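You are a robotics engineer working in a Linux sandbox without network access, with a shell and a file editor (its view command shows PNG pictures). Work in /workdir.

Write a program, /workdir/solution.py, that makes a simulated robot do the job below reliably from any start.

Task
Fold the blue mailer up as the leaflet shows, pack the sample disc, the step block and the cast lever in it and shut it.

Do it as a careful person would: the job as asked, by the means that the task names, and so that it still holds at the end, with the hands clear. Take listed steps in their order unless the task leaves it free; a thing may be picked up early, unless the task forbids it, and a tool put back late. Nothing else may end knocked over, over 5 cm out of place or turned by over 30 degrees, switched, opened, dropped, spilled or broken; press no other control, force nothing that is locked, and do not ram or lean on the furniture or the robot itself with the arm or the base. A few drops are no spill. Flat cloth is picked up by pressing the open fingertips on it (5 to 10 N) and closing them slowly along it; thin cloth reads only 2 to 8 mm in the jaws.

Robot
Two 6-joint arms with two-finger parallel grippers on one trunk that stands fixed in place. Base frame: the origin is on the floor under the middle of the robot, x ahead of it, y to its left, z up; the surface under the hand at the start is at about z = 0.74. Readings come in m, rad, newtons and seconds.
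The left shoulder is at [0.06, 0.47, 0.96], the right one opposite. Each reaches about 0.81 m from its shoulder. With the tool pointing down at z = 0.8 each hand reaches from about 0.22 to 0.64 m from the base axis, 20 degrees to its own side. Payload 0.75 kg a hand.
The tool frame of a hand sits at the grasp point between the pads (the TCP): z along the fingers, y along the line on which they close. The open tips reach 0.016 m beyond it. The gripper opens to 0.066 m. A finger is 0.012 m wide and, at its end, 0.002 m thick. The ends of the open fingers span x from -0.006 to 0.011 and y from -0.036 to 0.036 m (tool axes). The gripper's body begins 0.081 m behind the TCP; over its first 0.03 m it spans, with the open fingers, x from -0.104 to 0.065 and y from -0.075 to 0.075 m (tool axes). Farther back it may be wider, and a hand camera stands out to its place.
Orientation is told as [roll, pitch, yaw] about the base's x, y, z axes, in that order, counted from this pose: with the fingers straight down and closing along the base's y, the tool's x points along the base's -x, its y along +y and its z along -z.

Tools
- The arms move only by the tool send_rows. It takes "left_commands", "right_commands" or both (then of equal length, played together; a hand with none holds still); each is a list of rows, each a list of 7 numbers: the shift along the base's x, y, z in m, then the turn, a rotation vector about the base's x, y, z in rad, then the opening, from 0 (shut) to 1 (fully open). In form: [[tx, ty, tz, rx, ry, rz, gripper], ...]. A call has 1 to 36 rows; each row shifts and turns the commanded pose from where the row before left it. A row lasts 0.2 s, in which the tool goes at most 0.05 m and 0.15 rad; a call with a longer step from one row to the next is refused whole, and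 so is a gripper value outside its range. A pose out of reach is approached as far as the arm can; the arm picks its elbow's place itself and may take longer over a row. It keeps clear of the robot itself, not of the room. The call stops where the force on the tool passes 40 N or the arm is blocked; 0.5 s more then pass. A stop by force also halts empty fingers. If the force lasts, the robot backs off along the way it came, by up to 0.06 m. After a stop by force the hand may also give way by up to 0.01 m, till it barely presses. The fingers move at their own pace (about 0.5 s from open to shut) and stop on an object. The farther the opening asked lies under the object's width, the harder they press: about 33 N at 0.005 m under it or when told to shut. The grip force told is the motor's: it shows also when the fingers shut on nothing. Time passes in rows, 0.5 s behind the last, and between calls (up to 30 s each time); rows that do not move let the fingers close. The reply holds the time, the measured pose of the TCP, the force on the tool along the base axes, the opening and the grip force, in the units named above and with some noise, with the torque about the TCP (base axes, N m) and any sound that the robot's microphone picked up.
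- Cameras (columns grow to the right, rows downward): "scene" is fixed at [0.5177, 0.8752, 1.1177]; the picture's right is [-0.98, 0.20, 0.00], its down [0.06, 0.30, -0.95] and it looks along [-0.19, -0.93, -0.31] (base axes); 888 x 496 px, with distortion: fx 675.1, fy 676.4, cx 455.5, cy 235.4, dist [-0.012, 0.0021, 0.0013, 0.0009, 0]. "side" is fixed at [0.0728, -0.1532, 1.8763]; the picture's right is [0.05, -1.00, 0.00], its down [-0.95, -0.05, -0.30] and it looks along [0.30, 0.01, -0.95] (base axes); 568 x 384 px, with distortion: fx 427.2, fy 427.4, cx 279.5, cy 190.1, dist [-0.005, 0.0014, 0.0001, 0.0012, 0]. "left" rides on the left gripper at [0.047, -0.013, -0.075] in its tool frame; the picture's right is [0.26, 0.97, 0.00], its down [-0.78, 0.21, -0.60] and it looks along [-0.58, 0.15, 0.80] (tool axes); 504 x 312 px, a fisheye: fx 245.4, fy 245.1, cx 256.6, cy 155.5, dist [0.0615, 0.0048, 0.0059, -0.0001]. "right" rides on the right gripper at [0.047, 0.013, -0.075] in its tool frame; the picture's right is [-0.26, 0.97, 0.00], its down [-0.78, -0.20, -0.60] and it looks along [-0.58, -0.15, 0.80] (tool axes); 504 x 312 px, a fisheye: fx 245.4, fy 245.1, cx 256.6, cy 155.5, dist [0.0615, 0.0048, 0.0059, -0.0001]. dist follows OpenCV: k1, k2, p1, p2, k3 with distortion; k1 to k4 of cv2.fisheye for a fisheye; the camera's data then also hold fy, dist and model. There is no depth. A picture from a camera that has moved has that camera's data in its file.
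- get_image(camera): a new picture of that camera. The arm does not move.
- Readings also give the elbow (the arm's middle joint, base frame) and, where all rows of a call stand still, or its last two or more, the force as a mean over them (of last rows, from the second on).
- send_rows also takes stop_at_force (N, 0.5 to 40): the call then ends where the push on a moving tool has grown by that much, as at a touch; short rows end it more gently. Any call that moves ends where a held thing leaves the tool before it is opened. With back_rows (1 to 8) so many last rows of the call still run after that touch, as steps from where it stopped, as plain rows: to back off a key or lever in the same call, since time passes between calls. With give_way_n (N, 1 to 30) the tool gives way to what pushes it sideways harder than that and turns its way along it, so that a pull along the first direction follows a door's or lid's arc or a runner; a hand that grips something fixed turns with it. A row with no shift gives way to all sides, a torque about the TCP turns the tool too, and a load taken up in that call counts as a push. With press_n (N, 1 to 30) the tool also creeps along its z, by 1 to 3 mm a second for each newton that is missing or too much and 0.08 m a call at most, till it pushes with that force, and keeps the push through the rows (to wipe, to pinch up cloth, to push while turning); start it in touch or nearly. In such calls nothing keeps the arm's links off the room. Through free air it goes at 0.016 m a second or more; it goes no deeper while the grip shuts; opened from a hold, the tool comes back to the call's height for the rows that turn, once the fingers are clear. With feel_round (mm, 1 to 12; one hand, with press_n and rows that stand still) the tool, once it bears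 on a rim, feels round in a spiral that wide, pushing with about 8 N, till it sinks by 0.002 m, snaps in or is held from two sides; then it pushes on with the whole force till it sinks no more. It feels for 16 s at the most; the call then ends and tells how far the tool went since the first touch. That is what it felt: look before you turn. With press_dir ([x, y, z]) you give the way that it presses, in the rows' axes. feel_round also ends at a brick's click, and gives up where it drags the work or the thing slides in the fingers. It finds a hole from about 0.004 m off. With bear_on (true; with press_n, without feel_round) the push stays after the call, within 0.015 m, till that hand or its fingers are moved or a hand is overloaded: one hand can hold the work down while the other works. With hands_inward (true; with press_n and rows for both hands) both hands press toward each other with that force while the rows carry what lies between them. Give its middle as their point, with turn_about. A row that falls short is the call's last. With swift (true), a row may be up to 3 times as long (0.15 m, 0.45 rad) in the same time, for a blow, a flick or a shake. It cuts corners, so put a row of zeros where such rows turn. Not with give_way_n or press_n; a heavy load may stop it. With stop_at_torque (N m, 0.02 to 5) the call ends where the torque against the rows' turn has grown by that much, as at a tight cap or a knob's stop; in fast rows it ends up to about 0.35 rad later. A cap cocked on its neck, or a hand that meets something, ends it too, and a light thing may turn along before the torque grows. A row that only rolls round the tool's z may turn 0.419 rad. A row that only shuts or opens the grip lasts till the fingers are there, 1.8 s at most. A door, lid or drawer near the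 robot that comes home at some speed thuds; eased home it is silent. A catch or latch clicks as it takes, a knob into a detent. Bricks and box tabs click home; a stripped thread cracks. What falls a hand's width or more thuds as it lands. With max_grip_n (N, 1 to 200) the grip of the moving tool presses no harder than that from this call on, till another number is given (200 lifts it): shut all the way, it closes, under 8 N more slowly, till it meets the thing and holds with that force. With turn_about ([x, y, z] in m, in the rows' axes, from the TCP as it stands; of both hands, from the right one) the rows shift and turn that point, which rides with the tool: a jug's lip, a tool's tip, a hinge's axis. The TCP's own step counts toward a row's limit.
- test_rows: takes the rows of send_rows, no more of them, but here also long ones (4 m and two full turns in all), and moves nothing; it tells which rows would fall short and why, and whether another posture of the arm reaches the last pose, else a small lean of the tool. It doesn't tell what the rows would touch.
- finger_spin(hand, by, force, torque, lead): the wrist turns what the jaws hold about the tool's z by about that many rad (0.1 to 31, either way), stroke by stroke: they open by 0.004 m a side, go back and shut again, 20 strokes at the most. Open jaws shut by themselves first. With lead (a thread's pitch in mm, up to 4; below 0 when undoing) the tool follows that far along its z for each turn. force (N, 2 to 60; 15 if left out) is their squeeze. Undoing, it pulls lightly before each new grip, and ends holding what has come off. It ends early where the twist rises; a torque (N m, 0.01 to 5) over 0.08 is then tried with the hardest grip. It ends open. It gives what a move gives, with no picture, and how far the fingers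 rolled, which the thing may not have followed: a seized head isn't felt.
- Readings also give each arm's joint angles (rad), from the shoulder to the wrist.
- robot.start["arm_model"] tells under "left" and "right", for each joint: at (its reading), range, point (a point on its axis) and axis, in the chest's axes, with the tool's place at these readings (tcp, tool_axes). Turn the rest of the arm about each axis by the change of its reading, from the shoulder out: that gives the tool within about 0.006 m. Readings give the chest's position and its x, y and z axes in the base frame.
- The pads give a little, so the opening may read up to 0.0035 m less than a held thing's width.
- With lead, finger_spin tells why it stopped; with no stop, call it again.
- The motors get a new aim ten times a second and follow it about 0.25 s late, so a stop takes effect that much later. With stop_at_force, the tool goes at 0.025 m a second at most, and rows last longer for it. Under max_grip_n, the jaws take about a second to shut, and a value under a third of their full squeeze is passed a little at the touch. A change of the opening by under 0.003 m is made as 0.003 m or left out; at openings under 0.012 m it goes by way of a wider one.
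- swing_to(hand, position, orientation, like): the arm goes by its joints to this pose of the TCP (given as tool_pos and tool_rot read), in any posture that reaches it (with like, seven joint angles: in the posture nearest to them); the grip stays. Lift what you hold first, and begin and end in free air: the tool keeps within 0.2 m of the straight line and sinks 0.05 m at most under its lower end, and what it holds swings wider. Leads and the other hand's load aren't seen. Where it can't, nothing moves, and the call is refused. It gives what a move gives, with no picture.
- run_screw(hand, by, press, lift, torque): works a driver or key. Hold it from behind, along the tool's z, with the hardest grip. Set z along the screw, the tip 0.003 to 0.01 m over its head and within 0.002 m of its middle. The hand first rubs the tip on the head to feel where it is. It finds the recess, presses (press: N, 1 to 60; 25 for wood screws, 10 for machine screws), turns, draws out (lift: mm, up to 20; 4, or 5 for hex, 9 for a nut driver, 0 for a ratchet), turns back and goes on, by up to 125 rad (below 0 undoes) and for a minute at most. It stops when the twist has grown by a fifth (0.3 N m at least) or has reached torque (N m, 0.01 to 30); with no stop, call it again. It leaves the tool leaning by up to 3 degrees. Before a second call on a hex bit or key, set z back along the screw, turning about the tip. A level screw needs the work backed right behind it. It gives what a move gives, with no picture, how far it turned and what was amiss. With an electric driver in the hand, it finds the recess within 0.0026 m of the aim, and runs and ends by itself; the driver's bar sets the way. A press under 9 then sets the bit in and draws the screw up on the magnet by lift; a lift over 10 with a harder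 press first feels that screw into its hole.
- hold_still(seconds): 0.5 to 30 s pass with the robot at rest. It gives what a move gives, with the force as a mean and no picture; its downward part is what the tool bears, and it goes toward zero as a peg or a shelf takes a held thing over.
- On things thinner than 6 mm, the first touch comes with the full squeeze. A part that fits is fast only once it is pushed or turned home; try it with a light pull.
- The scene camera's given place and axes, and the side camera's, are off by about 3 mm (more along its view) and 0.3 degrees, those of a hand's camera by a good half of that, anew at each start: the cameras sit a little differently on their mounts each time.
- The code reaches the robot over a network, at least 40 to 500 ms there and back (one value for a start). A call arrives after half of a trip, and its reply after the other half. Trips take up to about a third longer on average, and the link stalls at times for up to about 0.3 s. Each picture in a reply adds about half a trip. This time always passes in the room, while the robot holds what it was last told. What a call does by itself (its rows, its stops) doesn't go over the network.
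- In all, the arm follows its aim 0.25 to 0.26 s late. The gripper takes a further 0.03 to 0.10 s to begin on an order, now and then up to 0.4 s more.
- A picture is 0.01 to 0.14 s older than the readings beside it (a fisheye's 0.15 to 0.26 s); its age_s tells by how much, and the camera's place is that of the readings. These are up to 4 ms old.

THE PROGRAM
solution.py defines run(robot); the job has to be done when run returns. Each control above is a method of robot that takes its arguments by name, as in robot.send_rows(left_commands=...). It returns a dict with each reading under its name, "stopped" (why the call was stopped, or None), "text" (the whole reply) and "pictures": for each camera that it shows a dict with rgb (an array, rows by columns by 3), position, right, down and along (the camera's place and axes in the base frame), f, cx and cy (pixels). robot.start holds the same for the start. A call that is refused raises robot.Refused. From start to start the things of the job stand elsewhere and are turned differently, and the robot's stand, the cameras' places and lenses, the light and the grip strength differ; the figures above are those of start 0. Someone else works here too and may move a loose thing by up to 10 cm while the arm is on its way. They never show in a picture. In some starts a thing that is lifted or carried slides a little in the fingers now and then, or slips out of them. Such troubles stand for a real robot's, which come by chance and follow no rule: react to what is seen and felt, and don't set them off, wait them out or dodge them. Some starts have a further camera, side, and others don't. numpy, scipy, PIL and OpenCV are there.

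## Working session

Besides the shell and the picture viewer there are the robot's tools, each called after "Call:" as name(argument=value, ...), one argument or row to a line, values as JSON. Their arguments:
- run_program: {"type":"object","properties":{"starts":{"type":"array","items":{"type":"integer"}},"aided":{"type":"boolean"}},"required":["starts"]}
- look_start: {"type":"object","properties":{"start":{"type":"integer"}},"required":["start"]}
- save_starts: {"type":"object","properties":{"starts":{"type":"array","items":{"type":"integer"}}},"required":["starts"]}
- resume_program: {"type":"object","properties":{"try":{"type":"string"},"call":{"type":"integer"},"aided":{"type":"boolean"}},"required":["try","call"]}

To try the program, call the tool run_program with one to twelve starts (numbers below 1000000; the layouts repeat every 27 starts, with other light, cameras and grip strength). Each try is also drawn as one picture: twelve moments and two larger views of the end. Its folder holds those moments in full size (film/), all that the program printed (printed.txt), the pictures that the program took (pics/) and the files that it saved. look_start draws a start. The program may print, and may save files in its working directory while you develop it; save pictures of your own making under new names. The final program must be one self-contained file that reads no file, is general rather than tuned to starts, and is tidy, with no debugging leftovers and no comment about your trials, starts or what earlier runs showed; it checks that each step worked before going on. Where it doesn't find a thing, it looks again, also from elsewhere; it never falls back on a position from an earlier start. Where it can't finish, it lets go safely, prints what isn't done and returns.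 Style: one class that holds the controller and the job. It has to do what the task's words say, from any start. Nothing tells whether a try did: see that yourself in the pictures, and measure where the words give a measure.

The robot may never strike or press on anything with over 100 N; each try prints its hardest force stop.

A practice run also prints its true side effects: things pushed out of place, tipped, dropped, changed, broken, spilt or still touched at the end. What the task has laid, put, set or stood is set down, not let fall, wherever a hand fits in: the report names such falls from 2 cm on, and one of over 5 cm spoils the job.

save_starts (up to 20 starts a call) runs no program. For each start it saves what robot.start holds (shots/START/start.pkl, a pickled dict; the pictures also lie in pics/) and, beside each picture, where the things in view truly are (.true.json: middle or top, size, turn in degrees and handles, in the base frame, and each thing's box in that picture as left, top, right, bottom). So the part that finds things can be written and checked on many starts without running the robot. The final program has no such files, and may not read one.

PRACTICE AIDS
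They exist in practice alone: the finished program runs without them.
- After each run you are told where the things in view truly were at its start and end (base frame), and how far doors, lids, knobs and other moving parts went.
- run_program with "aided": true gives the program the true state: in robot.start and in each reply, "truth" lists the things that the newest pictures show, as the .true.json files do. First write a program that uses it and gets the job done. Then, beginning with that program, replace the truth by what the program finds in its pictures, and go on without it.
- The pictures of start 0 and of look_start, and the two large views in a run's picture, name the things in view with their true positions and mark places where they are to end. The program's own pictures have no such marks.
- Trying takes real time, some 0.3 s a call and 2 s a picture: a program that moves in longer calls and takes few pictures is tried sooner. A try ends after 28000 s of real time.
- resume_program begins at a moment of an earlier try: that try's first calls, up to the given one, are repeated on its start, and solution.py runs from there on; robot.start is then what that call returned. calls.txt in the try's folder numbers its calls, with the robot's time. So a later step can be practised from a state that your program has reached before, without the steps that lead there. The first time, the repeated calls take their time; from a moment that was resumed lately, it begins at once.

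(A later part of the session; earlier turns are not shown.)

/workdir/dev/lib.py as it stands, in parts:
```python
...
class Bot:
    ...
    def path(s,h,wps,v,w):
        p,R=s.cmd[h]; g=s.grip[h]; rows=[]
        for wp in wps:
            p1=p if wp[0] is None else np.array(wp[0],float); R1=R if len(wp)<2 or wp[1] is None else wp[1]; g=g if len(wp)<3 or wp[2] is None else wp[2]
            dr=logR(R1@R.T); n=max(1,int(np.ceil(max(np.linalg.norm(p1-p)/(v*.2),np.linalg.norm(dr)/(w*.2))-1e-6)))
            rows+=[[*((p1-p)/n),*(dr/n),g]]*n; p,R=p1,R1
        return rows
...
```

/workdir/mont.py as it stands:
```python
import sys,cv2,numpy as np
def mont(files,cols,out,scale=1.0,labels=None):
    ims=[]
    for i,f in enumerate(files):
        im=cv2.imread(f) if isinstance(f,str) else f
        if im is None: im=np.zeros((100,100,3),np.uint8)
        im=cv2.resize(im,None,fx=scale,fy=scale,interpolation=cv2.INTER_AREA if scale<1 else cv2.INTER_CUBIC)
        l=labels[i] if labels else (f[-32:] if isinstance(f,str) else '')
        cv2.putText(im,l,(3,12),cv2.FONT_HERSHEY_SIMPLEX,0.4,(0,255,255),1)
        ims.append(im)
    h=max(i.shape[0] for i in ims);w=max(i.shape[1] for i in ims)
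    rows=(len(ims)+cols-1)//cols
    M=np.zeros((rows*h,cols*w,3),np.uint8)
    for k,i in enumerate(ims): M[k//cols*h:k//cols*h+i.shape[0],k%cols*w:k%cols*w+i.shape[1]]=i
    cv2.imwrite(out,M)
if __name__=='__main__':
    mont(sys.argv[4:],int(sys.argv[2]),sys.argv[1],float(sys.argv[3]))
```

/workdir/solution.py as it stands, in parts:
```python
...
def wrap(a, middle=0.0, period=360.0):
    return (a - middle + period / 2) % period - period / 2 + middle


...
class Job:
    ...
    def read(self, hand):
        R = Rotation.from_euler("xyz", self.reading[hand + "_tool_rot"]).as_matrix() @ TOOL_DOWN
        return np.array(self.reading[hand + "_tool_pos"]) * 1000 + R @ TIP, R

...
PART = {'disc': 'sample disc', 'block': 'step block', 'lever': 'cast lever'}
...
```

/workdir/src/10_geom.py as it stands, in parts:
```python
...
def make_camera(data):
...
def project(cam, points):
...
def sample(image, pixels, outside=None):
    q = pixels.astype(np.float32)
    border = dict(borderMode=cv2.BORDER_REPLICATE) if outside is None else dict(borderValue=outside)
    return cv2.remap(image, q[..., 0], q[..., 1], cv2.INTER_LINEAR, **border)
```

```bash
cd /workdir; cat src/55_pack.py src/60_shut.py src/dev.py; cat dev/all.py
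```

```text
    # ---------------------------------------------------------------------------- packing

    def over_part(self, hand, place, height, opening, aslant=0.0):
        """The jaws across a part at place (x, y, heading of its length)."""
        x, y, axis = place
        lean = turn(UP * axis)[:2, :2] @ [-8.0, aslant]
        return unwound(hand, hand_pose(x, y, TABLE + height, *lean, axis, opening))

    def pick(self, hand, name):
        x, y, axis = self.parts[name]
        arm = heading([x - 60, y - 470 * SIDE[hand]])
        place = (x, y, wrap(axis, arm - 75 * SIDE[hand], 180) if name != "disc" else arm - 120 * SIDE[hand])
        opening = JAWS if name == "disc" else 54.0
        self.go(hand, self.over_part(hand, place, 90, opening), self.over_part(hand, place, 28, opening))
        self.settle(hand)
        self.go(hand, self.over_part(hand, place, 3, opening), speed=80)
        self.go(hand, self.by(hand, 0, 0), rest=3)
        self.show(hand, name)
        self.go(hand, self.by(hand, UP * 22), speed=100)

    def stow(self, hand, name):
        x, y = SLOTS[name]
        place = (*self.room(hand, x, y, 0)[:2], self.box["yaw"] + 180)
        at = lambda height, opening=0.0: self.over_part(hand, place, height, opening, -4 * np.sign(y))
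        aside = turn(UP * self.box["yaw"]) @ [-20, 210 * SIDE[hand] - y, 0]
        self.go(hand, changed(at(25), aside), speed=150)
        self.settle(hand)
        self.go(hand, changed(at(96), aside * 0.85), at(96), at(20), speed=150)
        self.settle(hand)
        self.land(hand)
        self.show(hand, 'set')
        opening = self.width(hand) + 9
        self.go(hand, self.by(hand, 0, opening), rest=2)
        self.go(hand, at(110, opening), changed(at(115, opening), aside))

    # --------------------------------------------------------------------------- shutting

    def on_tuck(self, hand, lid, tuck, slant, flip, aside=0.0, opening=0.0):
        """The jaws astride the tuck flap, slanting in from the hand's own side."""
        s = SIDE[hand]
        point, R = self.spot("tuck", 275, (aside - 15) * s, {"lid": lid, "tuck": tuck})
        along, across = R @ [-cos(slant), -s * sin(slant), 0], R[:, 2] * s * flip
        tool = turn(UP * self.box["yaw"]) @ np.c_[np.cross(across, along), across, along]
        return pose_of(hand, self.room(hand, *point)[:3], tool, opening)

    def take_tuck(self, hand, slant, flip):
        """Grip the tuck flap and stand the lid upright by it."""
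        lid = 0.9 * self.box["lid"]
        at = lambda lid, aside, opening: self.on_tuck(hand, lid, -lid, slant, flip, aside, opening)
        self.go(hand, at(lid, 190, JAWS), at(lid, 125, JAWS))
        self.settle(hand, within=5)
        self.go(hand, at(lid, 70, JAWS), at(-3, 0, JAWS))
        self.settle(hand)
        self.go(hand, at(-3, 0, 0), rest=2)
        self.box["lid"] = -3.0
        self.show(hand, 'tuck held')

    def fold_wing(self, hand, gap=12.0):
        """Fold a wing flat on the lid between the jaws, while the other hand holds the lid."""
        s, holder, wing = SIDE[hand], OTHER[hand], f"{hand} wing"

        def at(angle, force=0.0, shift=(0, 0, 0), behind=12.0):
            point, R = self.spot(wing, 203, 131 * s, {wing: angle}, np.interp(angle, (0, 70), (-10, -2)))
            rear = self.spot("lid", 203, 0)[0][0] + behind
            opening = np.clip(rear - point[0], 0, JAWS)
            return self.room(hand, *point + shift + [opening / 2, 0, 0], np.interp(angle, (0, 70), (-102, -90)) * s, 68,
                             -90 * s, opening, R @ UP * force)

        self.take_tuck(holder, 30, 1)
        self.look()
        start = min(self.box[wing], 0) - 8
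        self.go(hand, at(start, 0, (25, 90 * s, 30)), at(start, 0, (15, 5 * s, 0)))
        self.settle(hand)
        self.go(hand, *[at(angle, 2) for angle in np.linspace(start + 10, 145, 10)], speed=100)
        self.show(hand, wing); self.show(holder); self.snap('scene'); self.angles('145')
        self.go(hand, changed(at(168, 0, behind=2), 0, gap), rest=2)
        self.call("hold_still", seconds=3)
        self.show(hand, wing); self.show(holder); self.snap('scene'); self.angles('max')
        self.go(hand, *[at(angle) for angle in (140, 110, 85)], at(85, 0, (0, 40 * s, 10)), at(85, 0, (0, 110 * s, 40)))
        self.go(holder, *[self.on_tuck(holder, -3, 3, 30, 1, aside, JAWS) for aside in (0, 0, 190)])
        self.move({hand: [self.home(hand)], holder: [self.home(holder)]})

    def behind_wall(self, out=0.0, aside=0.0):
        return self.room("left", 64 + out, 48 + aside, 45, -132, 65, -90, 0)

    def fold_tuck(self):
        """Crease the tuck flap while the left hand backs the box."""
        self.go("left", self.behind_wall(45, 140), self.behind_wall(20, 20))
        self.settle("left")
        self.go("left", self.behind_wall(), speed=60)
        self.look()
        self.take_tuck("right", 15, -1)
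        at = lambda tuck, aside=0.0, opening=0.0: self.on_tuck("right", -3 - 22 * tuck / 115, tuck, 15, -1, aside, opening)
        self.go("right", *[at(tuck) for tuck in np.linspace(15, 115, 8)], speed=100)
        self.call("hold_still", seconds=3)
        self.show('right'); self.snap('scene', 'side'); self.angles('max')
        self.go("right", at(90), at(65), at(65, 0, 50), at(65, 0, 50))
        self.go("right", self.by("right", -60 * attitude(self.goal["right"])[:, 2]))

    def over_tuck(self, lid, tuck, lift=0.0, force=0.0):
        """The jaws astride the tuck flap's crease: the front fingertip on the flap, the rear one on the lid."""
        angles = {"lid": lid, "tuck": tuck}
        front = self.spot("tuck", 292, 20, angles, -HALF - lift)[0]
        rear, R = self.spot("lid", 210, 20, angles, -HALF)
        pitch = max(lid + tuck / 2 - 90, np.interp(tuck, (70, 110), (-5, -25)))
        across = np.array([cos(pitch), 0, sin(pitch)])
        opening = np.interp(tuck, (85, 108), (JAWS, min(JAWS, (rear - front) @ R[:, 2] / (across @ R[:, 2]))))
        lean = (pitch, np.interp(lid, (-10, 50), (34, 10)))
        return self.room("right", *front + across * opening / 2, heading(lean), np.hypot(*lean), 90, opening,
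                         force * (R[:, 2] - R[:, 0]))

    def on_lid(self, lid, force=0.0, lift=0.0):
        """The open jaws upright, the rear fingertip on the lid and the other in front of the box."""
        point, R = self.spot("lid", 208, 20, {"lid": lid}, -HALF - lift)
        return self.room("right", *point - [JAWS / 2, 0, 0], 90, 10, 90, JAWS, R[:, 2] * force)

    def lower_lid(self):
        lid, tuck = self.box["lid"], self.box["tuck"]
        self.go("right", changed(self.over_tuck(lid, tuck, 25), (0, -80, 0)), self.over_tuck(lid, tuck, 15))
        self.settle("right")
        for a, b in ((lid, tuck), (lid + 8, 92), (10, 110), (22, 112), (35, 114), (48, 114), (58, 114), (67, 112)):
            self.go("right", self.over_tuck(a, b, 0, 1.5), speed=80)
            self.show('right', (round(a), round(b))); self.snap('scene'); self.angles()
            if self.pose('right')[2] - self.goal['right'][2] > 20: return
        for a in (68, 80, 91):
            self.go("right", self.on_lid(a, 2), speed=80)
            self.show('right', a); self.snap('scene'); self.angles()
        self.go("right", self.on_lid(91, 6))
        self.call("hold_still", seconds=10)
        self.show('right', a); self.snap('scene'); self.angles('pressed'); self.mark('pressed')
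        self.go("right", self.on_lid(91, 0, 20), self.on_lid(91, 0, 90), speed=60)

# ======================================================================== development only
import pickle, os, time, re
np.set_printoptions(precision=1, suppress=True, linewidth=200)
TRUE = {'front': 'front wall', 'back': 'back wall', 'lid': 'lid', 'tuck': 'tuck flap'}
for _h in HANDS:
    TRUE.update({f'{_h} {a}': f'{_h} {b}' for a, b in (('outer', 'outer wall'), ('top', 'wall top'), ('inner', 'inner wall'), ('back ear', 'back ear'), ('front ear', 'front ear'), ('wing', 'lid wing'))})
def short(k): return k if ' ' not in k else ''.join(w[0] for w in k.split()).upper()
def truebox(T, old=None, since=-1):
    m = T['blue mailer']; st = dict(old or dict.fromkeys(NAMES[1:], 0.)); st.update(x=m['centre'][0]*1000, y=m['centre'][1]*1000, yaw=wrap(m['yaw']+90.))
    for k, n in TRUE.items():
        if n in T and T[n].get('n', 0) >= since: st[k] = T[n]['now']
    return st
def boxtext(b): return re.sub(r'([LR])O=(89|9[01]) .T=[89]. .I=(9.|10.)( .BE=90)?( .FE=90)?', r'\1+', f"({b['x']:.0f},{b['y']:.0f},{b['yaw']:.1f}) " + ' '.join(f'{short(k)}={b[k]:.0f}' for k in NAMES[1:] if abs(b[k]) > 1.4))
class Dev(Job):
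    def __init__(s, robot, resume=None):
        s.n = 0; s.truth = {}; s.log = {}; s.mem = {}
        if resume:
            st = pickle.load(open(f'/workdir/runs/{resume[0]}/state.pkl', 'rb'))
            s.__dict__.update(pickle.loads(st[resume[1]])); s.robot = robot; s.log = {k: v for k, v in st.items() if k <= s.n}
            s.goal = {h: np.r_[g, 0, 0, 0][:10] for h, g in s.goal.items()}
            old = {h: s.read(h)[0] for h in HANDS}; s.reading.update({k: v for k, v in robot.start.items() if k != 'pictures'}); s.note(robot.start)
            print('resumed; hands differ by', *[s.read(h)[0] - old[h] for h in HANDS])
        else:
            Job.__init__(s, robot); s.note(robot.start)
    def note(s, r):
        for t in r.get('truth', []): s.truth[t['name'].replace('blue mailer ', '')] = dict(t, n=s.n)
        s.reading.pop('truth', None)
    def save(s):
        s.log[s.n] = pickle.dumps({k: v for k, v in s.__dict__.items() if k not in ('robot', 'log')}); pickle.dump(s.log, open('state.pkl', 'wb'))
    def call(s, name, **kw):
        r = Job.call(s, name, **kw); s.n += 1; s.note(r); s.save()
        if name != 'get_image':
            extra = [l for l in r['text'].split('\n') if not l.startswith(('t:', 'left_', 'right_', 'chest', 'left joints', 'right joints', 'stops so far', 'truth'))]
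            if extra: print('   #', s.n, [e[:200] for e in extra])
        return r
    def picture(s, name):
        cam = Job.picture(s, name); cv2.imwrite(f'p{s.n:03d}_{name}.png', cam.rgb[..., ::-1])
        pickle.dump(({k: v for k, v in vars(cam).items() if k not in ('rgb', 'light', 'blue', 'dark', 'votes')}, s.offsets, s.mounts, s.box, s.truth, s.reading), open(f'p{s.n:03d}_{name}.pkl', 'wb'))
        return cam
    def move(s, *a, **k):
        r = Job.move(s, *a, **k); s.save(); return r
    def mark(s, tag):
        s.save(); print('==== MARK', tag, s.n, 't', s.reading['t'])
    def snap(s, *names): return [s.picture(n) for n in names]
    def look(s, *names): n = s.n; s.snap('scene', 'side', *names); s.box = truebox(s.truth, s.box, n + 1); print(f'{s.n:3d} look', boxtext(s.box))
    def cheat(s): s.box = truebox(s.truth, s.box)
    def show(s, h, tag=''):
        p = s.pose(h); print(f'{s.n:3d} {tag} {h[0]} at', s.local(p) if s.box else p[:3], 'err', turn(UP * -s.box['yaw']) @ (p - s.goal[h])[:3], 'F', turn(UP * -s.box['yaw']) @ -s.force(h), f'w {s.width(h):.1f}')
    def angles(s, tag=''):
        if 'blue mailer' in s.truth: print(f'{s.n:3d} {tag} TRUE', boxtext(truebox(s.truth, None, s.n - 1)), 'tilt', s.truth['blue mailer']['tilt'])
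def qof(h,p,R):
    A=joint_axes(h,p,R); S,E,W=A[0][1],A[2][1],A[3][1]; n,f,m,z=A[1][0],A[3][0],A[4][0],A[5][0]; u=np.degrees(np.arccos((E-S)[2]/306))*np.sign((E-S)[:2]@(W-S)[:2])
    return np.array([heading(W-S),u,-np.degrees(np.arcsin(f[2]))-u,np.degrees(np.arctan2(np.cross(n,m)@f,n@m)),np.degrees(np.arccos(f@z)),np.degrees(np.arctan2(np.cross(m,R[:,1])@z,m@R[:,1]))])
def tabtext(j, h):
    d = lambda a: np.array([cos(a), sin(a)]); o, t, i = [j.truth[f'{h} {k}']['now'] for k in ('outer wall', 'wall top', 'inner wall')]
    q = np.array([98.3, 1.4]) + 68.9 * d(o) + 6.9 * d(o + t) + 70 * d(o + t + i); return f'{o} {t} {i} tab {q[0]:.2f} {q[1]:.2f}'
PART = {'disc': 'sample disc', 'block': 'step block', 'lever': 'cast lever'}
def trueparts(j):
    j.parts = {k: (*np.array(j.truth[n]['centre'][:2]) * 1000, j.truth[n]['yaw']) for k, n in PART.items() if n in j.truth}
    print('parts', {k: (j.local([*p[:2], 0])[:2].round(0).tolist(), round(wrap(p[2] - j.box['yaw'], 0, 180)), j.truth[PART[k]]['tilt']) for k, p in j.parts.items()})
import glob,sys
exec(''.join(open(f).read() for f in sorted(glob.glob('/workdir/src/[0-9]*.py'))+['/workdir/src/dev.py','/workdir/dev/tools.py']))
```

```bash
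cd /workdir; cat dev/tools.py; ls dev; cat /tmp/a.py; ls shots/20 shots/20/pics; cat shots/20/pics/*scene.true.json | head -c 2500
```

```text
sys.path.insert(0,'/workdir')
from mont import mont
import json
def loadp(f):
    """-> job-like object, raw camera"""
    d,off,mounts,box,truth,reading=pickle.load(open(f,'rb')); rgb=cv2.imread(f[:-4]+'.png')[...,::-1].copy()
    cam=make_camera(dict(rgb=rgb,right=[1,0,0],down=[0,1,0],along=[0,0,1],position=[0,0,0],f=1,cx=0,cy=0)); vars(cam).update(d)
    j=Dev.__new__(Dev); j.offsets,j.mounts,j.box,j.truth,j.reading=off,mounts,box,truth,reading; j.n=0
    return j,cam
def overlay(box,cam,scale=2):
    e=visible_edges(panel_frames(box),cam); im=cv2.resize(cam.rgb[...,::-1],None,fx=scale,fy=scale,interpolation=cv2.INTER_CUBIC)
    if e is not None:
        for q in e.pixels: cv2.circle(im,tuple(int(round((v+.5)*scale-.5)) for v in q),1,(0,0,255),-1)
    return im
def joints(h,pose):
    R=attitude(pose); A=joint_axes(h,pose[:3],R); S,E,W=A[0][1],A[2][1],A[3][1]; n,f,m,z=A[1][0],A[3][0],A[4][0],A[5][0]
    return dict(reach=np.linalg.norm(W-S),upper=np.degrees(np.arccos((E-S)[2]/306)),r1=np.degrees(np.arctan2(np.cross(n,m)@f,n@m)),pitch=np.degrees(np.arccos(f@z)),r2=np.degrees(np.arctan2(np.cross(m,R[:,1])@z,m@R[:,1])))
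def pieces(h,pose):
    def bx(x0,x1,y0,y1,z0,z1): return np.array([(x,y,z) for x in(x0,x1) for y in(y0,y1) for z in(z0,z1)],float)
    G={}; a=pose[6]/2
    for s in(1,-1):
        G['f%+d'%s]=np.array([(x,s*(a+y),z) for z,xs,ys in((16,(-1,10),(0,1.5)),(-30,(-20,22),(2,21)),(-50,(-26,27),(3,26)),(-76,(-20,20),(5,25))) for x in xs for y in ys],float)
    c=-13*SIDE[h]
    G.update(rail=bx(-30,20,-76,76,-101,-77),motor=bx(-40,14,-30,30,-135,-100),wrist=bx(-25,25,-35,35,-225,-135),d405=bx(-106,-40,-24,24,-132,-90),fish=bx(20,62,c-11,c+11,-100,-74))
    R=attitude(pose); G={k:(v-TIP)@R.T+pose[:3] for k,v in G.items()}
    A=joint_axes(h,pose[:3],R)
    for k,(p,q) in dict(fore=(A[2][1],A[3][1]),upper=(A[0][1],A[2][1])).items():
        u=unit(q-p); v=unit(np.cross(u,A[1][0])); G[k]=np.array([e+28*i*v+28*j*A[1][0] for e in(p,q) for i in(1,-1) for j in(1,-1)])
    return G
def solids(box):
    Rs,ts=panel_frames(box)
    return {n:np.concatenate([np.c_[p.corners,np.full(len(p.corners),z)] for z in(HALF,-HALF)])@R.T+t for (n,p),R,t in zip(PANELS.items(),Rs,ts)}
PLAT=np.array([(x,y,z) for x in(-300,180) for y in(-650,650) for z in(770,830)],float)
TAB=np.array([(x,y,z) for x in(100,900) for y in(-650,650) for z in(700,740)],float)
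from scipy.optimize import nnls
def gap(A,B):
    c=A.mean(0); M=(A[:,None]-B[None]).reshape(-1,3)
    if len(M)>400: 
        from scipy.spatial import ConvexHull
        M=M[ConvexHull(M).vertices]
    w,_=nnls(np.r_[M.T,np.full((1,len(M)),1e4)],[0,0,0,1e4],maxiter=2000); d=np.linalg.norm(w@M)
    if d>.05: return d
    from scipy.spatial import ConvexHull
    return ConvexHull(M).equations[:,3].max()
def check(box,poses,lim=12,skip=()):
    S=solids(box) if box else {}; S.update(plat=PLAT,table=TAB); G={h:pieces(h,p) for h,p in poses.items()}; out=[]
    def near(A,B): return (np.maximum(A.min(0)-B.max(0),B.min(0)-A.max(0))<lim).all()
    for h in G:
        j=joints(h,poses[h]); out.append(f"[{h[0]} R{j['reach']:.0f} u{j['upper']:.0f} r{j['r1']:.0f} p{j['pitch']:.0f} r{j['r2']:.0f}]")
        others=dict(S)
        if h=='left' and 'right' in G: others.update({'R.'+k:v for k,v in G['right'].items()})
        for k,A in G[h].items():
            for n,B in others.items():
                if n in skip or (k=='upper' and n=='plat') or not near(A,B): continue
                g=gap(A,B)
                if g<lim: out.append(f'{k}/{short(n)}:{g:.0f}')
    return ' '.join(out)
def draw(box,poses,az=200,el=30,centre=None,scale=1.,size=(420,520)):
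    from scipy.spatial import ConvexHull
    v=-np.array([cos(el)*cos(az),cos(el)*sin(az),sin(el)]); r=unit(np.cross(v,UP)); d=np.cross(v,r); c=np.array([box['x'],box['y'],820]) if centre is None else centre
    items=[(V,(200,130,60)) for V in solids(box).values()]+[(V,(90,90,90) if h=='left' else (70,110,70)) for h,p in poses.items() for V in pieces(h,p).values()]+[(PLAT,(50,50,50))]
    H,W=size; Z=np.full(size,1e9); im=np.full((H,W,3),(150,190,215),np.uint8); yy,xx=np.mgrid[:H,:W]
    for V,col in items:
        Q=np.c_[(V-c)@r*scale+W/2,(V-c)@d*scale+H/2,(V-c)@v]; hull=ConvexHull(Q)
        for s,e in zip(hull.simplices,hull.equations):
            if e[2]>-1e-3: continue
            m=np.zeros(size,np.uint8); cv2.fillConvexPoly(m,np.round(Q[s,:2]*16).astype(np.int32),1,shift=4); z=np.clip(-(e[0]*xx+e[1]*yy+e[3])/e[2],Q[s,2].min(),Q[s,2].max())
            k=(m>0)&(z<Z); Z[k]=z[k]; im[k]=np.clip(np.array(col)*(.55+.6*abs(e[:3]@unit([.4,.6,.7]))),0,255)
    return im
def job(x,y,yaw,**ang):
    j=Dev.__new__(Dev); j.box=dict.fromkeys(NAMES[1:],0.); j.box.update(x=x,y=y,yaw=yaw); m={short(k):k for k in NAMES}; j.box.update({m[k]:v for k,v in ang.items()}); return j
def qof(h,p,R):
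    A=joint_axes(h,p,R); S,E,W=A[0][1],A[2][1],A[3][1]; n,f,m,z=A[1][0],A[3][0],A[4][0],A[5][0]; u=np.degrees(np.arccos((E-S)[2]/306))*np.sign((E-S)[:2]@(W-S)[:2])
    return np.array([heading(W-S),u,-np.degrees(np.arcsin(f[2]))-u,np.degrees(np.arctan2(np.cross(n,m)@f,n@m)),np.degrees(np.arccos(f@z)),np.degrees(np.arctan2(np.cross(m,R[:,1])@z,m@R[:,1]))])
def states(run):
    st=pickle.load(open(f'/workdir/runs/{run}/state.pkl','rb')); out={}
    for n in st: j=Dev.__new__(Dev); j.__dict__.update(pickle.loads(st[n])); out[n]=j
    return out
def clear(box,poses,skip=(),lim=25,only=None):
    """smallest gap (and who), worst joint margin"""
    S=solids(box) if box else {}; S.update(plat=PLAT,table=TAB); G={h:pieces(h,p) for h,p in poses.items()}; best=(lim,''); jm=(99,'')
    for h in G:
        if only and h!=only: continue
        j=joints(h,poses[h]); jm=min(jm,((606-j['reach'])/3,h[0]+'R'),(81-j['upper'],h[0]+'u'),(j['pitch']-20,h[0]+'p'),(175-abs(j['r2']),h[0]+'r2'),(170-abs(j['r1']),h[0]+'r1'))
        others=dict(S)
        if OTHER[h] in G: others.update({'O.'+k:v for k,v in G[OTHER[h]].items()})
        for k,A in G[h].items():
            for n,B in others.items():
                if (k[:2] in('f+','f-') and n in skip) or (k=='upper' and n=='plat') or not (np.maximum(A.min(0)-B.max(0),B.min(0)-A.max(0))<best[0]).all(): continue
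                best=min(best,(gap(A,B),f'{k}/{short(n)}'))
    return best,jm
def gaps(box,poses,only,lim=15):
    S=solids(box) if box else {}; S.update(plat=PLAT,table=TAB); G={h:pieces(h,p) for h,p in poses.items()}; out={}
    others=dict(S)
    if OTHER[only] in G: others.update({'O.'+k:v for k,v in G[OTHER[only]].items()})
    for k,A in G[only].items():
        for n,B in others.items():
            if (k=='upper' and n=='plat') or not (np.maximum(A.min(0)-B.max(0),B.min(0)-A.max(0))<lim).all(): continue
            g=gap(A,B)
            if g<lim: out[('f' if k[:2] in('f+','f-') else k)+'/'+short(n)]=min(g,out.get(('f' if k[:2] in('f+','f-') else k)+'/'+short(n),99))
    return out
class Dry(Dev):
    """runs steps without a robot and reports clearances; self.hook(j,hand,pose) may update the box"""
    def __init__(s,x,y,yaw,**ang):
        s.box=job(x,y,yaw,**ang).box; s.goal={h:s.home(h) for h in HANDS}; s.n=0; s.truth={}; s.hook=None; s.lim=15; s.parts={}
    def move(s,paths,**o):
        for k in range(max(map(len,paths.values()))):
            tg={h:np.array(p[min(k,len(p)-1)],float) for h,p in paths.items()}; st=dict(s.goal)
            n=max(1,int(max(np.linalg.norm((tg[h]-st[h])[:3])/15+np.linalg.norm((tg[h]-st[h])[3:6])/10 for h in tg)))
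            for h in tg:
                if np.abs(tg[h]-st[h])[:7].max()<.5: continue
                worst={}; J=[]
                for i in range(1,n+1):
                    P={**st,**{g:st[g]+(tg[g]-st[g])*i/n for g in tg}}
                    if s.hook: s.hook(s,h,P[h])
                    for kk,g in gaps(s.box,P,h,s.lim).items(): worst[kk]=min(g,worst.get(kk,99))
                    q=joints(h,P[h]); J.append([q['reach'],q['upper'],abs(q['r1']),-q['pitch'],abs(q['r2'])])
                J=np.max(J,0); bad=''.join(f' !{a}{abs(v):.0f}' for a,v,l in zip(('R','u','r1:','p','r2:'),J,(598,78,165,-24,168)) if v>l)
                print(h[0],np.round(s.local(tg[h])).astype(int),bad,' '.join(f'{a}:{g:.0f}' for a,g in worst.items()))
            s.goal.update(tg)
        return True
    def settle(s,*a,**k): pass
    def land(s,*a,**k): return True
    def call(s,*a,**k): return {}
    def show(s,*a): pass
    def snap(s,*a): pass
    def angles(s,*a): pass
    def look(s,*a,**k): pass
    def restart(s,*a): pass
    def pose(s,h): return s.goal[h]
    def width(s,h): return 2.0
class Probe(Dry):
    """silent: worst joint margin and hand-hand / platform gap over the key poses"""
    def __init__(s,*a,**k): Dry.__init__(s,*a,**k); s.jm=(99,''); s.cl=(30,''); s.tag=''
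    def move(s,paths,**o):
        for k in range(max(map(len,paths.values()))):
            old=dict(s.goal); s.goal.update({h:np.array(p[min(k,len(p)-1)],float) for h,p in paths.items()})
            for h in paths:
                j=joints(h,s.goal[h]); t=s.tag+h[0]
                s.jm=min(s.jm,((606-j['reach'])/3,t+'R'),(81-j['upper'],t+'u'),(j['pitch']-20,t+'p'),(178-abs(j['r2']),t+'r2'),(170-abs(j['r1']),t+'r1'))
                for kk,g in gaps(None,s.goal,h,s.cl[0]).items():
                    if 'table' not in kk: s.cl=min(s.cl,(g,t+':'+kk))
        return True
    def text(s): return 'joint %.0f %s  gap %.0f %s'%(*s.jm,*s.cl)
all.py
avg.npy
avg.py
cal.pkl
g.py
lib.py
model.py
tools.py
exec(open('/workdir/dev/all.py').read())
rng=np.random.default_rng(1)
fs=[f for r in ('042','046','049','052','056','058','059','069','071') for f in sorted(glob.glob(f'runs/{r}_start20/p*_scene.pkl'))[::3]]
ims=[]
for f in fs:
    j,cam=loadp(f); n=int(f[-13:-10]); T=truebox(j.truth,j.box,n-2)
    fresh=[k for k,m in TRUE.items() if m in j.truth and j.truth[m]['n']>=n-2]
    cam=j.placed(cam)
    free={'x':8,'y':8,'yaw':3}
    for k in NAMES[1:]:
        done=k.split()[0] in HANDS and 'wing' not in k and T[k.split()[0]+' inner']>80
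        if not done and 'top' not in k and 'inner' not in k: free[k]=8 if abs(T[k])>3 else 3
    g={**T,**{k:T[k]+rng.normal()*s*.8 for k,s in free.items()}}
    t=time.time(); c=scan_mailer(g,free,[cam]); t1=time.time(); fit=fit_mailer(c,free,[cam],reaches=(8,5,3,3)); t2=time.time()
    e={k:fit.box[k]-T[k] for k in free}
    print(f[5:8],n,'%.1f %.1f'%(t1-t,t2-t1),'good',fit.good,'%.2f'%fit.share,'xy %.1f %.1f %.1f'%(e['x'],e['y'],e['yaw']),' '.join(f'{short(k)}{T[k]:.0f}:{e[k]:+.0f}({fit.doubt[k]:.0f})' for k in fresh if k in e and abs(e[k])>3))
shots/20:
pics
start.pkl

shots/20/pics:
000_left.json
000_left.png
000_left.true.json
000_right.json
000_right.png
000_right.true.json
000_scene.json
000_scene.png
000_scene.true.json
000_side.json
000_side.png
000_side.true.json
{"time_s": 0.0, "things": [{"name": "blue mailer", "centre": [0.325, 0.051, 0.741], "size": [0.196, 0.123, 0.003], "yaw": -93.0, "tilt": 0, "foot_top_z": [0.74, 0.743], "box": [428, 290, 555, 353]}, {"name": "sample disc", "centre": [0.596, 0.25, 0.748], "size": [0.05, 0.05, 0.016], "yaw": -76.0, "tilt": 0, "foot_top_z": [0.74, 0.756], "box": [239, 392, 294, 433]}, {"name": "blue mailer inside", "top": [0.329, 0.051, 0.743], "size": [0.152, 0.096], "yaw": -93.0}, {"name": "step block", "centre": [0.46, 0.274, 0.748], "size": [0.082, 0.03, 0.017], "yaw": 102.0, "tilt": 0, "foot_top_z": [0.74, 0.757], "box": [384, 386, 445, 439]}, {"name": "cast lever", "centre": [0.391, -0.224, 0.748], "size": [0.072, 0.035, 0.017], "yaw": -147.0, "tilt": 0, "foot_top_z": [0.74, 0.757], "box": [381, 253, 421, 269]}, {"name": "blue mailer left inner wall", "centre": [0.335, 0.259, 0.741], "handles": [[0.337, 0.285, 0.741]], "moves": "turns", "axis": [1.0, -0.05, 0.0], "pivot": [0.334, 0.225, 0.741], "now": 0.0, "shut_open":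 [90.0, 0.0], "box": [468, 372, 596, 415]}, {"name": "blue mailer left wall top", "centre": [0.333, 0.221, 0.741], "moves": "turns", "axis": [1.0, -0.05, 0.0], "pivot": [0.333, 0.218, 0.741], "now": 0.0, "shut_open": [90.0, 0.0], "box": [467, 369, 574, 381]}, {"name": "blue mailer left back ear", "centre": [0.425, 0.168, 0.741], "handles": [[0.423, 0.19, 0.741]], "moves": "turns", "axis": [1.0, -0.05, 0.0], "pivot": [0.426, 0.141, 0.741], "now": 0.0, "shut_open": [90.0, 0.0], "box": [395, 351, 458, 378]}, {"name": "blue mailer left outer wall", "centre": [0.331, 0.184, 0.741], "moves": "turns", "axis": [1.0, -0.05, 0.0], "pivot": [0.33, 0.149, 0.741], "now": 0.0, "shut_open": [90.0, 0.0], "box": [452, 344, 577, 380]}, {"name": "blue mailer left lid wing", "centre": [0.521, 0.154, 0.741], "handles": [[0.535, 0.179, 0.741]], "moves": "turns", "axis": [1.0, -0.05, 0.0], "pivot": [0.518, 0.128, 0.741], "now": 0.0, "shut_open": [90.0, 0.0], "box": [292, 352, 390, 385]}, {"name": "blue mailer right outer wall", "centre": [0.318, -0.082, 0.741], "moves": "turns", "axis": [-1.0, 0.05, 0.0], "pivot": [0.32, -0.047, 0.741], "now": 0.0, "shut_open": [90.0, 0.0], "box": [420, 276, 511, 296]}, {"name": "blue mailer right front ear", "centre": [0.224, -0.067, 0.741], "handles": [[0.227, -0.089, 0.741]], "moves": "turns", "axis": [-1.0, 0.05, 0.0], "pivot": [0.223, -0.039, 0.741], "now": -0.0, "shut_open": [90.0, 0.0], "box": [504, 277, 556, 291]}, {"name": "blue mailer 
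```

View /workdir/start0/pics/000_scene.png

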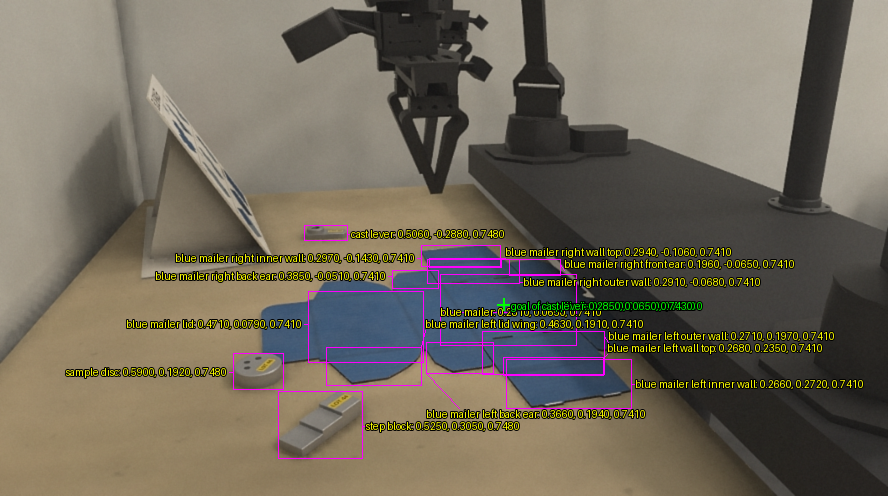

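View /workdir/start0/pics/000_side.png

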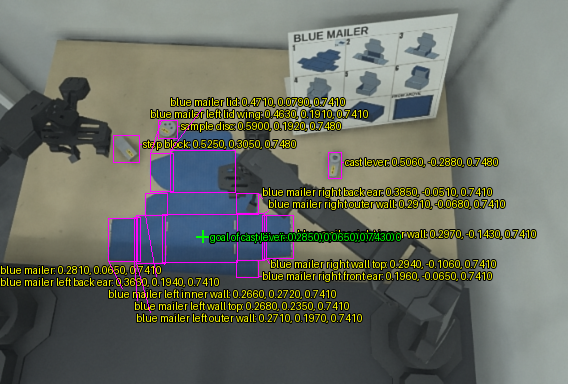

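```bash
cd /workdir; cat > /tmp/l.py <<'EOF'
exec(open('/workdir/dev/all.py').read())
for n in range(27):
    T={}
    for c in ('scene','side','left','right'):
        f=f'shots/{n}/pics/000_{c}.true.json'
        if os.path.exists(f):
            for t in json.load(open(f))['things']: T[t['name']]=t
    s=f'{n:2d} '
    m=T['blue mailer']; s+='M(%3.0f,%4.0f,%4.0f) '%(m['centre'][0]*1e3,m['centre'][1]*1e3,wrap(m['yaw']+90))
    for k,nm in PART.items():
        t=T.get(nm); s+=k[0]+('(%3.0f,%4.0f,%4.0f) '%(t['centre'][0]*1e3,t['centre'][1]*1e3,t['yaw']) if t else ' none ')
    s+=str([(k,[round(v*1e3) for v in t['centre']],t['yaw']) for k,t in T.items() if 'mailer' not in k and k not in PART.values()])
    print(s)
EOF
python3 /tmp/l.py; sed -n '/^def run/,$p' runs/018_start20/solution.py | head -60; ls runs | tail -5; for r in 042 049 069; do tail -1 runs/${r}_start20/calls.txt | cut -c1-200; done
```

```text
 0 M(281,  65,   4) d(590, 192,-117) b(525, 305,-134) l(506,-288, 172) []
 1 M(299, -71,  33) d(287, 283,  29) b(617,  78, -27) l(459,-330,  65) []
 2 M(354,  31,  38) d(622, 287, -29) b(741, 268,-130) l(410,-295, 135) []
 3 M(292,  71,  -2) d(448, 260,-125) b(317, 346, 174) l(554,-241,  75) []
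 4 M(274,  95, -22) d(450, 246, -95) b(588, 322,  -4) l(459,-178,  12) []
 5 M(252, -59, -18) d(588, 117,-151) b(390, 221,  66) l(370,-346,  21) []
 6 M(276,  41,  29) d(478, 322,  89) b(305, 344,  70) l(444,-276, 102) []
 7 M(324,-132, -18) d(520, 239, 123) b(422, 277, 173) l(446,-361, 120) []
 8 M(247, -51, -25) d(463, 166,   7) b(544, 302, 166) l(422,-314, -87) []
 9 M(341, 126, -27) d(515, 252,  23) b(620, 249, 154) l(480,-261,  33) []
10 M(344,   8,  -3) d(569, 255,-180) b(594, 430,   9) l(533,-218, -68) []
11 M(297,  47,   1) d(441, 199, 125) b(381, 359,  95) l(411,-307,-169) []
12 M(312,  64,  18) d(397, 265,-144) b(437, 394, -16) l(442,-198,  37) []
13 M(323, -26, -31) d(466, 293,-141) b(353, 368, -38) l(485,-358, 131) []
14 M(286,  89, -14) d(622, 295, 176) b(438, 291, 121) l(495,-226,  48) []
15 M(305,  68,   7) d(418, 257, -85) b(345, 446,  37) l(445,-285,-106) []
16 M(243, -62, -23) d(628,  66, -33) b(402, 178, -54) l(428,-343, 134) []
17 M(371, 184, -98) d(534, 424, -26) b(362, 446,  69) l(456,-304,  80) []
18 M(246, -40,   7) d(382, 257,  67) b(394, 407,-105) l(533,-318, 172) []
19 M(254,  28,  -6) d(317, 292, 121) b(403, 413,  78) l(445,-400, -36) []
20 M(325,  51,  -3) d(596, 250, -76) b(460, 274, 102) l(391,-224,-147) []
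21 M(251,   1,   5) d(585,  93, 167) b(534, 245,-126) l(438,-425,-168) []
22 M(249,  16, -15) d(426, 287,  23) b(477, 386,  -9) l(452,-203,  61) []
23 M(281,  -9,  -8) d(429, 194, 146) b(371, 312,  57) l(432,-368, -34) []
24 M(307,  84, -24) d(684, 147, -21) b(508, 368, -71) l(455,-259, 164) []
25 M(330,  74, -18) d(583, 248,  83) b(481, 328,  80) l(611,-215, -26) []
26 M(271,   4, -28) d(327, 500,   8) b(286, 349, 108) l(459,-256,-167) []
def run(robot):
    j=Dev(robot,('017_start20',95)); j.snap('side'); j.cheat()
    drag(j,370,50,90,dict(left=(100,128),right=(-97,-128)),lean=18)
    j.move({h:[j.home(h)] for h in HANDS}); j.snap('side','scene'); j.cheat(); j.mark('dragged')
    hold(j,'left',35,0,180,35,-90)
    h='right'; H=(-61.5,30)
    pick(j,h,H,180,69.2,-90); j.mark('picked')
    at=lambda r,a:flap(j,h,H,180,r,a,50,-90,0,3)
    j.go(h,at(95,5),at(52,10)); j.show(h); j.angles()
    for top in (90,135,155,165,172,180):
        j.go(h,*[at(52,a) for a in np.arange(20 if top==90 else 80,top,12)],at(52,top),speed=100); j.show(h); j.angles('max')
        j.go(h,*[at(52,a) for a in np.arange(top,75,-15)],at(54,60 if top>100 else 30),speed=100); j.snap('side'); j.angles('rest')
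    j.mark('front')
067_start20
068_start20
069_start20
070_start20
071_start20
221 355.9 s get_image
218 349.8 s get_image
466 780.8 s get_image
```

```bash
cd /workdir; grep -n -A28 '^def drag' runs/018_start20/solution.py; head -20 runs/018_start20/printed.txt | cut -c1-200; python3 - <<'EOF'
import cv2,numpy as np
ims=[cv2.imread(f'/workdir/shots/{n}/pics/000_side.png') for n in range(27)]
ims=[cv2.putText(cv2.resize(i,(284,192),interpolation=cv2.INTER_AREA),str(n),(5,20),0,.7,(0,0,255),2) for n,i in enumerate(ims)]+[np.zeros((192,284,3),np.uint8)]*3
cv2.imwrite('/workdir/v/all.png',np.vstack([np.hstack(ims[i:i+6]) for i in range(0,30,6)]))
EOF
```

```text
599:def drag(j,x,y,yaw,pts,force=8,lean=10,speed=60):
600-    old=dict(j.box)
601-    def at(t,z):
602-        j.box={**old,'x':old['x']+(x-old['x'])*t,'y':old['y']+(y-old['y'])*t,'yaw':old['yaw']+(yaw-old['yaw'])*t}
603-        return {h:np.array([*j.room(h,*pts[h],0)[:2],z[h],lean*.5,-lean*SIDE[h],-60*SIDE[h],0]) for h in HANDS}
604-    j.move({h:[at(0,dict(left=840,right=840))[h],at(0,dict(left=750,right=750))[h]] for h in HANDS}); j.settle(*HANDS)
605-    j.press(dict.fromkeys(HANDS,force)); z={h:j.goal[h][2] for h in HANDS}
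606-    for h in HANDS: j.show(h)
607-    j.move({h:[at(i/16,z)[h] for i in range(1,17)] for h in HANDS},speed=speed,press_n=force,press_dir=[0,0,-1]); print(boxtext(j.box)); j.angles()
608-    for h in HANDS: j.show(h)
609-    j.move({h:[j.by(h,[0,0,90])] for h in HANDS}); j.snap('side'); j.angles(); j.cheat()
610-    for h in HANDS: j.show(h)
611-def flap(j,h,hinge,out,r,a,tilt,spin,opening=0.,up=0.):
612-    """fingertip at radius r, angle a about a hinge lying on the table; out = heading of the flat flap"""
613-    d=r*cos(a)+up*sin(a); z=HALF+r*sin(a)-up*cos(a)
614-    if opening: d-=(opening/2+1)*cos(tilt); z+=(opening/2+1)*sin(tilt)
615-    return j.room(h,hinge[0]+d*cos(out),hinge[1]+d*sin(out),z,out+180,tilt,spin,opening)
616-def hold(j,h,x,y,toward,tilt,spin,force=12,opening=0):
617-    p=j.room(h,x,y,12,toward,tilt,spin,opening); j.go(h,p+[0,0,90,0,0,0,0],p); j.settle(h); j.go(h,j.by(h,[0,0,-9]),speed=50); j.press({h:force}); j.show(h,'hold')
618-def pick(j,h,hinge,out,r,spin,over=7,top=50,verbose=True):
619-    at=lambda r,a,up=0:flap(j,h,hinge,out,r,a,55,spin,66,up)
620-    p=at(r+9,0,-7); j.go(h,p+[0,0,60,0,0,0,0],p); j.settle(h); j.go(h,j.by(h,[0,0,-7]),speed=50); j.press({h:4}); j.show(h,'table'); j.snap(h); j.cheat()
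621-    z=j.goal[h][2]; p=at(r-over,0); p[2]=z; j.go(h,p,speed=40); j.show(h,'butt'); j.angles()
622-    for seg in ((5,10),(15,20,25),(30,40,top)):
623-        j.go(h,*[at(r-over,a) for a in seg],speed=50); j.show(h,'lift'); j.angles()
624-    j.go(h,at(r+20,top-5),at(r+25,10)); j.snap(h); j.angles('rest'); j.cheat()
625-def run(robot):
626-    j=Dev(robot,('017_start20',95)); j.snap('side'); j.cheat()
627-    drag(j,370,50,90,dict(left=(100,128),right=(-97,-128)),lean=18)
resumed; hands differ by [ 0.1 -0.1  0.3] [-0.8 -0.4 -0.3]
104  l at [100.6 127.5   3.7] err [0.7 0.3 2.2 0.2 0.  0.1] F [-2.3  4.5  6.9] w 0.0
104  r at [ -95.  -133.4    5.4] err [ 5.7 -0.4  6.5  1.   0.6 -0.6] F [-3.2 -2.6  8.3] w 0.0
(370,50,90.0) 
105  TRUE (379,43,85.0)  tilt 0
105  l at [106.4 112.7   3.5] err [0. 0. 0. 0. 0. 0.] F [ 3.4  7.4 11.6] w 0.0
105  r at [-102.6 -135.8    5.4] err [0. 0. 0. 0. 0. 0.] F [-4.9 -4.7  8.3] w 0.0
107  TRUE (378,43,85.0)  tilt 0
107  l at [ 95.9 145.5  86.9] err [-15.9  -5.2  -6.6  -1.6   0.4  -2.6] F [ 0.5  0.8 -3.1] w 0.0
107  r at [ -83.  -126.5   75. ] err [ -9.    2.  -20.4  -1.4  -1.4   0.3] F [ 1.2  1.1 -2.1] w 0.0
==== MARK dragged 110 t 157.7
119 hold l at [31.9 -3.6  2.2] err [ 3.3 -3.4 10.5  0.7 -1.4  0.1] F [-7.2  8.9 19.1] w 0.0
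124 table r at [-120.4   28.4   29.9] err [ 1.5 -0.4  2.2  0.5  0.2 -0.4] F [-2.  -3.6  6. ] w 65.6
126 butt r at [-110.    24.8   29.9] err [ 4.6 -6.2  2.1  0.8 -0.  -1.4] F [ -6.1 -12.5  12.4] w 65.2
126  TRUE (380,39,85.0)  tilt 0
127 lift r at [-109.    25.3   34.3] err [ 4.2 -6.1 -5.8  0.6 -0.8 -0.8] F [ 3.2 -1.8 -5.1] w 66.0
127  TRUE (380,39,85.0) front=4 tilt 0
128 lift r at [-99.8  29.9  53.8] err [-0.1 -1.4 -1.8  0.3 -0.3 -0.2] F [-0.1 -1.2 -1.4] w 65.8
128  TRUE (381,39,85.0)  tilt 0
129 lift r at [-83.   28.2  73. ] err [ 1.7 -1.2 -3.9  0.1 -0.3 -0.3] F [-0.7 -0.1 -2.8] w 65.8
```

View /workdir/v/all.png

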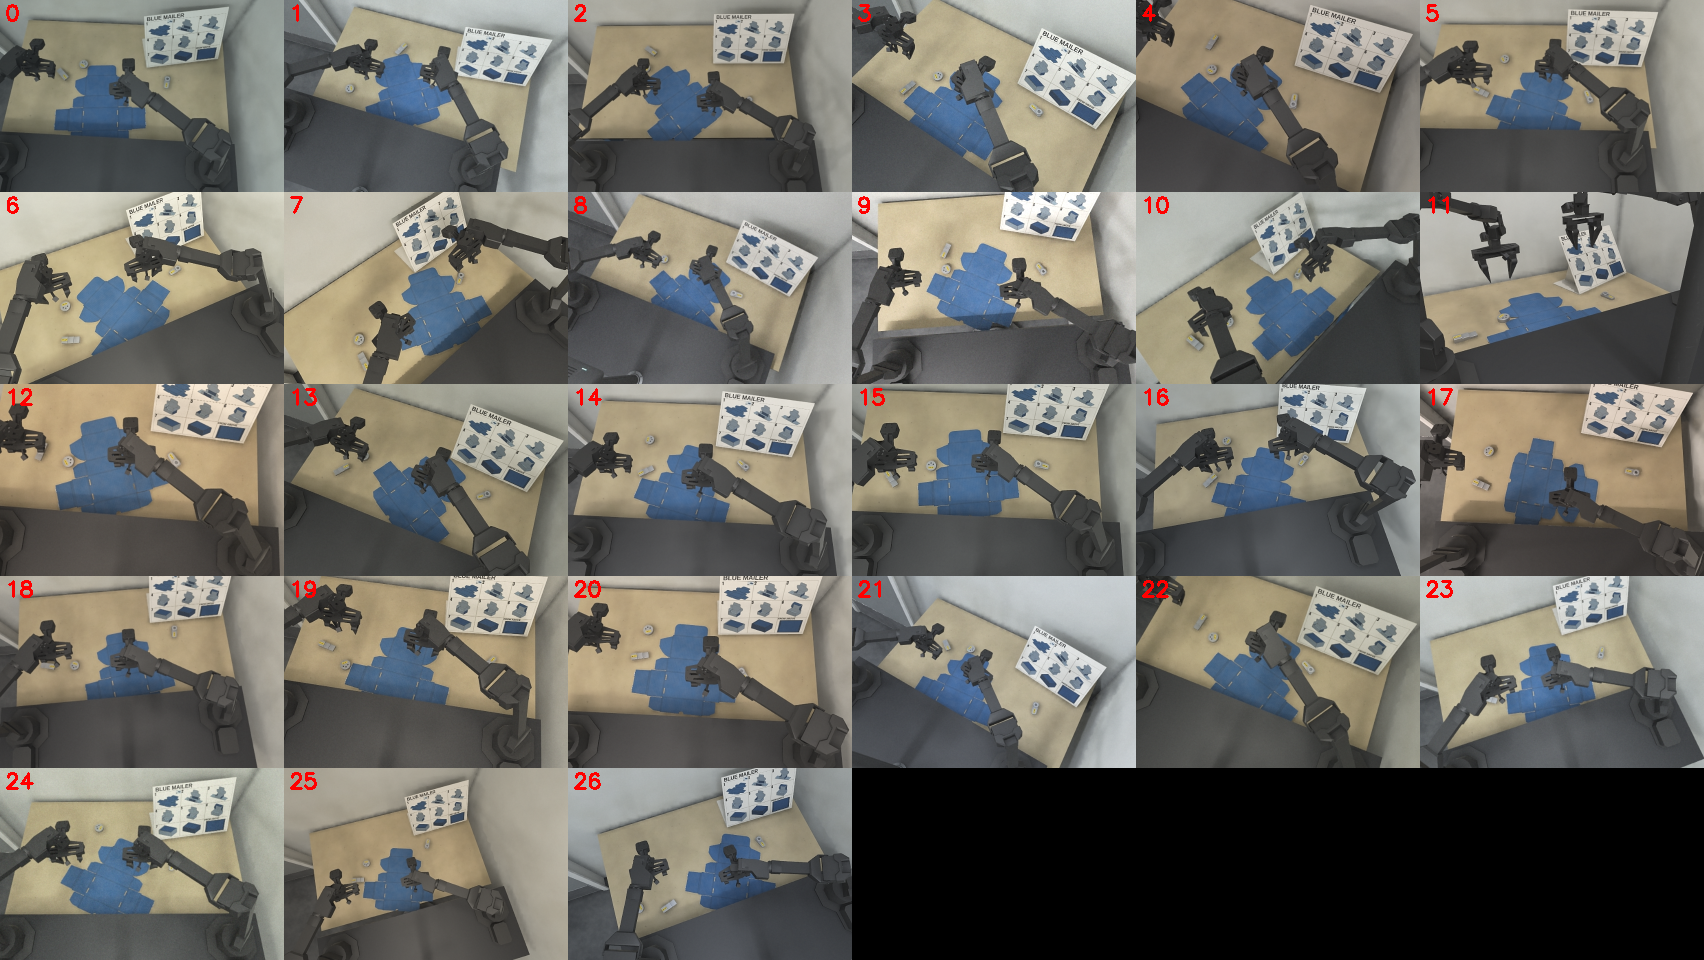

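```bash
cd /workdir; cat > /tmp/m.py <<'EOF'
exec(open('/workdir/dev/all.py').read())
ims=[]
for n in range(27):
    st=pickle.load(open(f'shots/{n}/start.pkl','rb'))
    cam=make_camera(st['pictures']['side'])
    x,y=np.meshgrid(np.arange(1000,100,-5),np.arange(800,-700,-5),indexing='ij')
    P=np.stack([x,y,np.full_like(x,740)],-1).astype(float)
    im=sample(cam.rgb[...,::-1].copy(),project(cam,P),0)
    px=lambda x,y:(int((800-y)/5),int((1000-x)/5))
    for yy in (500,0,-400): cv2.line(im,px(1000,yy),px(100,yy),(0,0,255),1)
    for xx in (600,): cv2.line(im,px(xx,800),px(xx,-700),(0,0,255),1)
    cv2.putText(im,str(n),(5,20),0,.7,(0,0,255),2); ims.append(im)
ims+=[ims[0]*0]*3
cv2.imwrite('v/all.png',np.vstack([np.hstack(ims[i:i+6]) for i in range(0,30,6)]))
EOF
python3 /tmp/m.py
```

```text
(no output)
```

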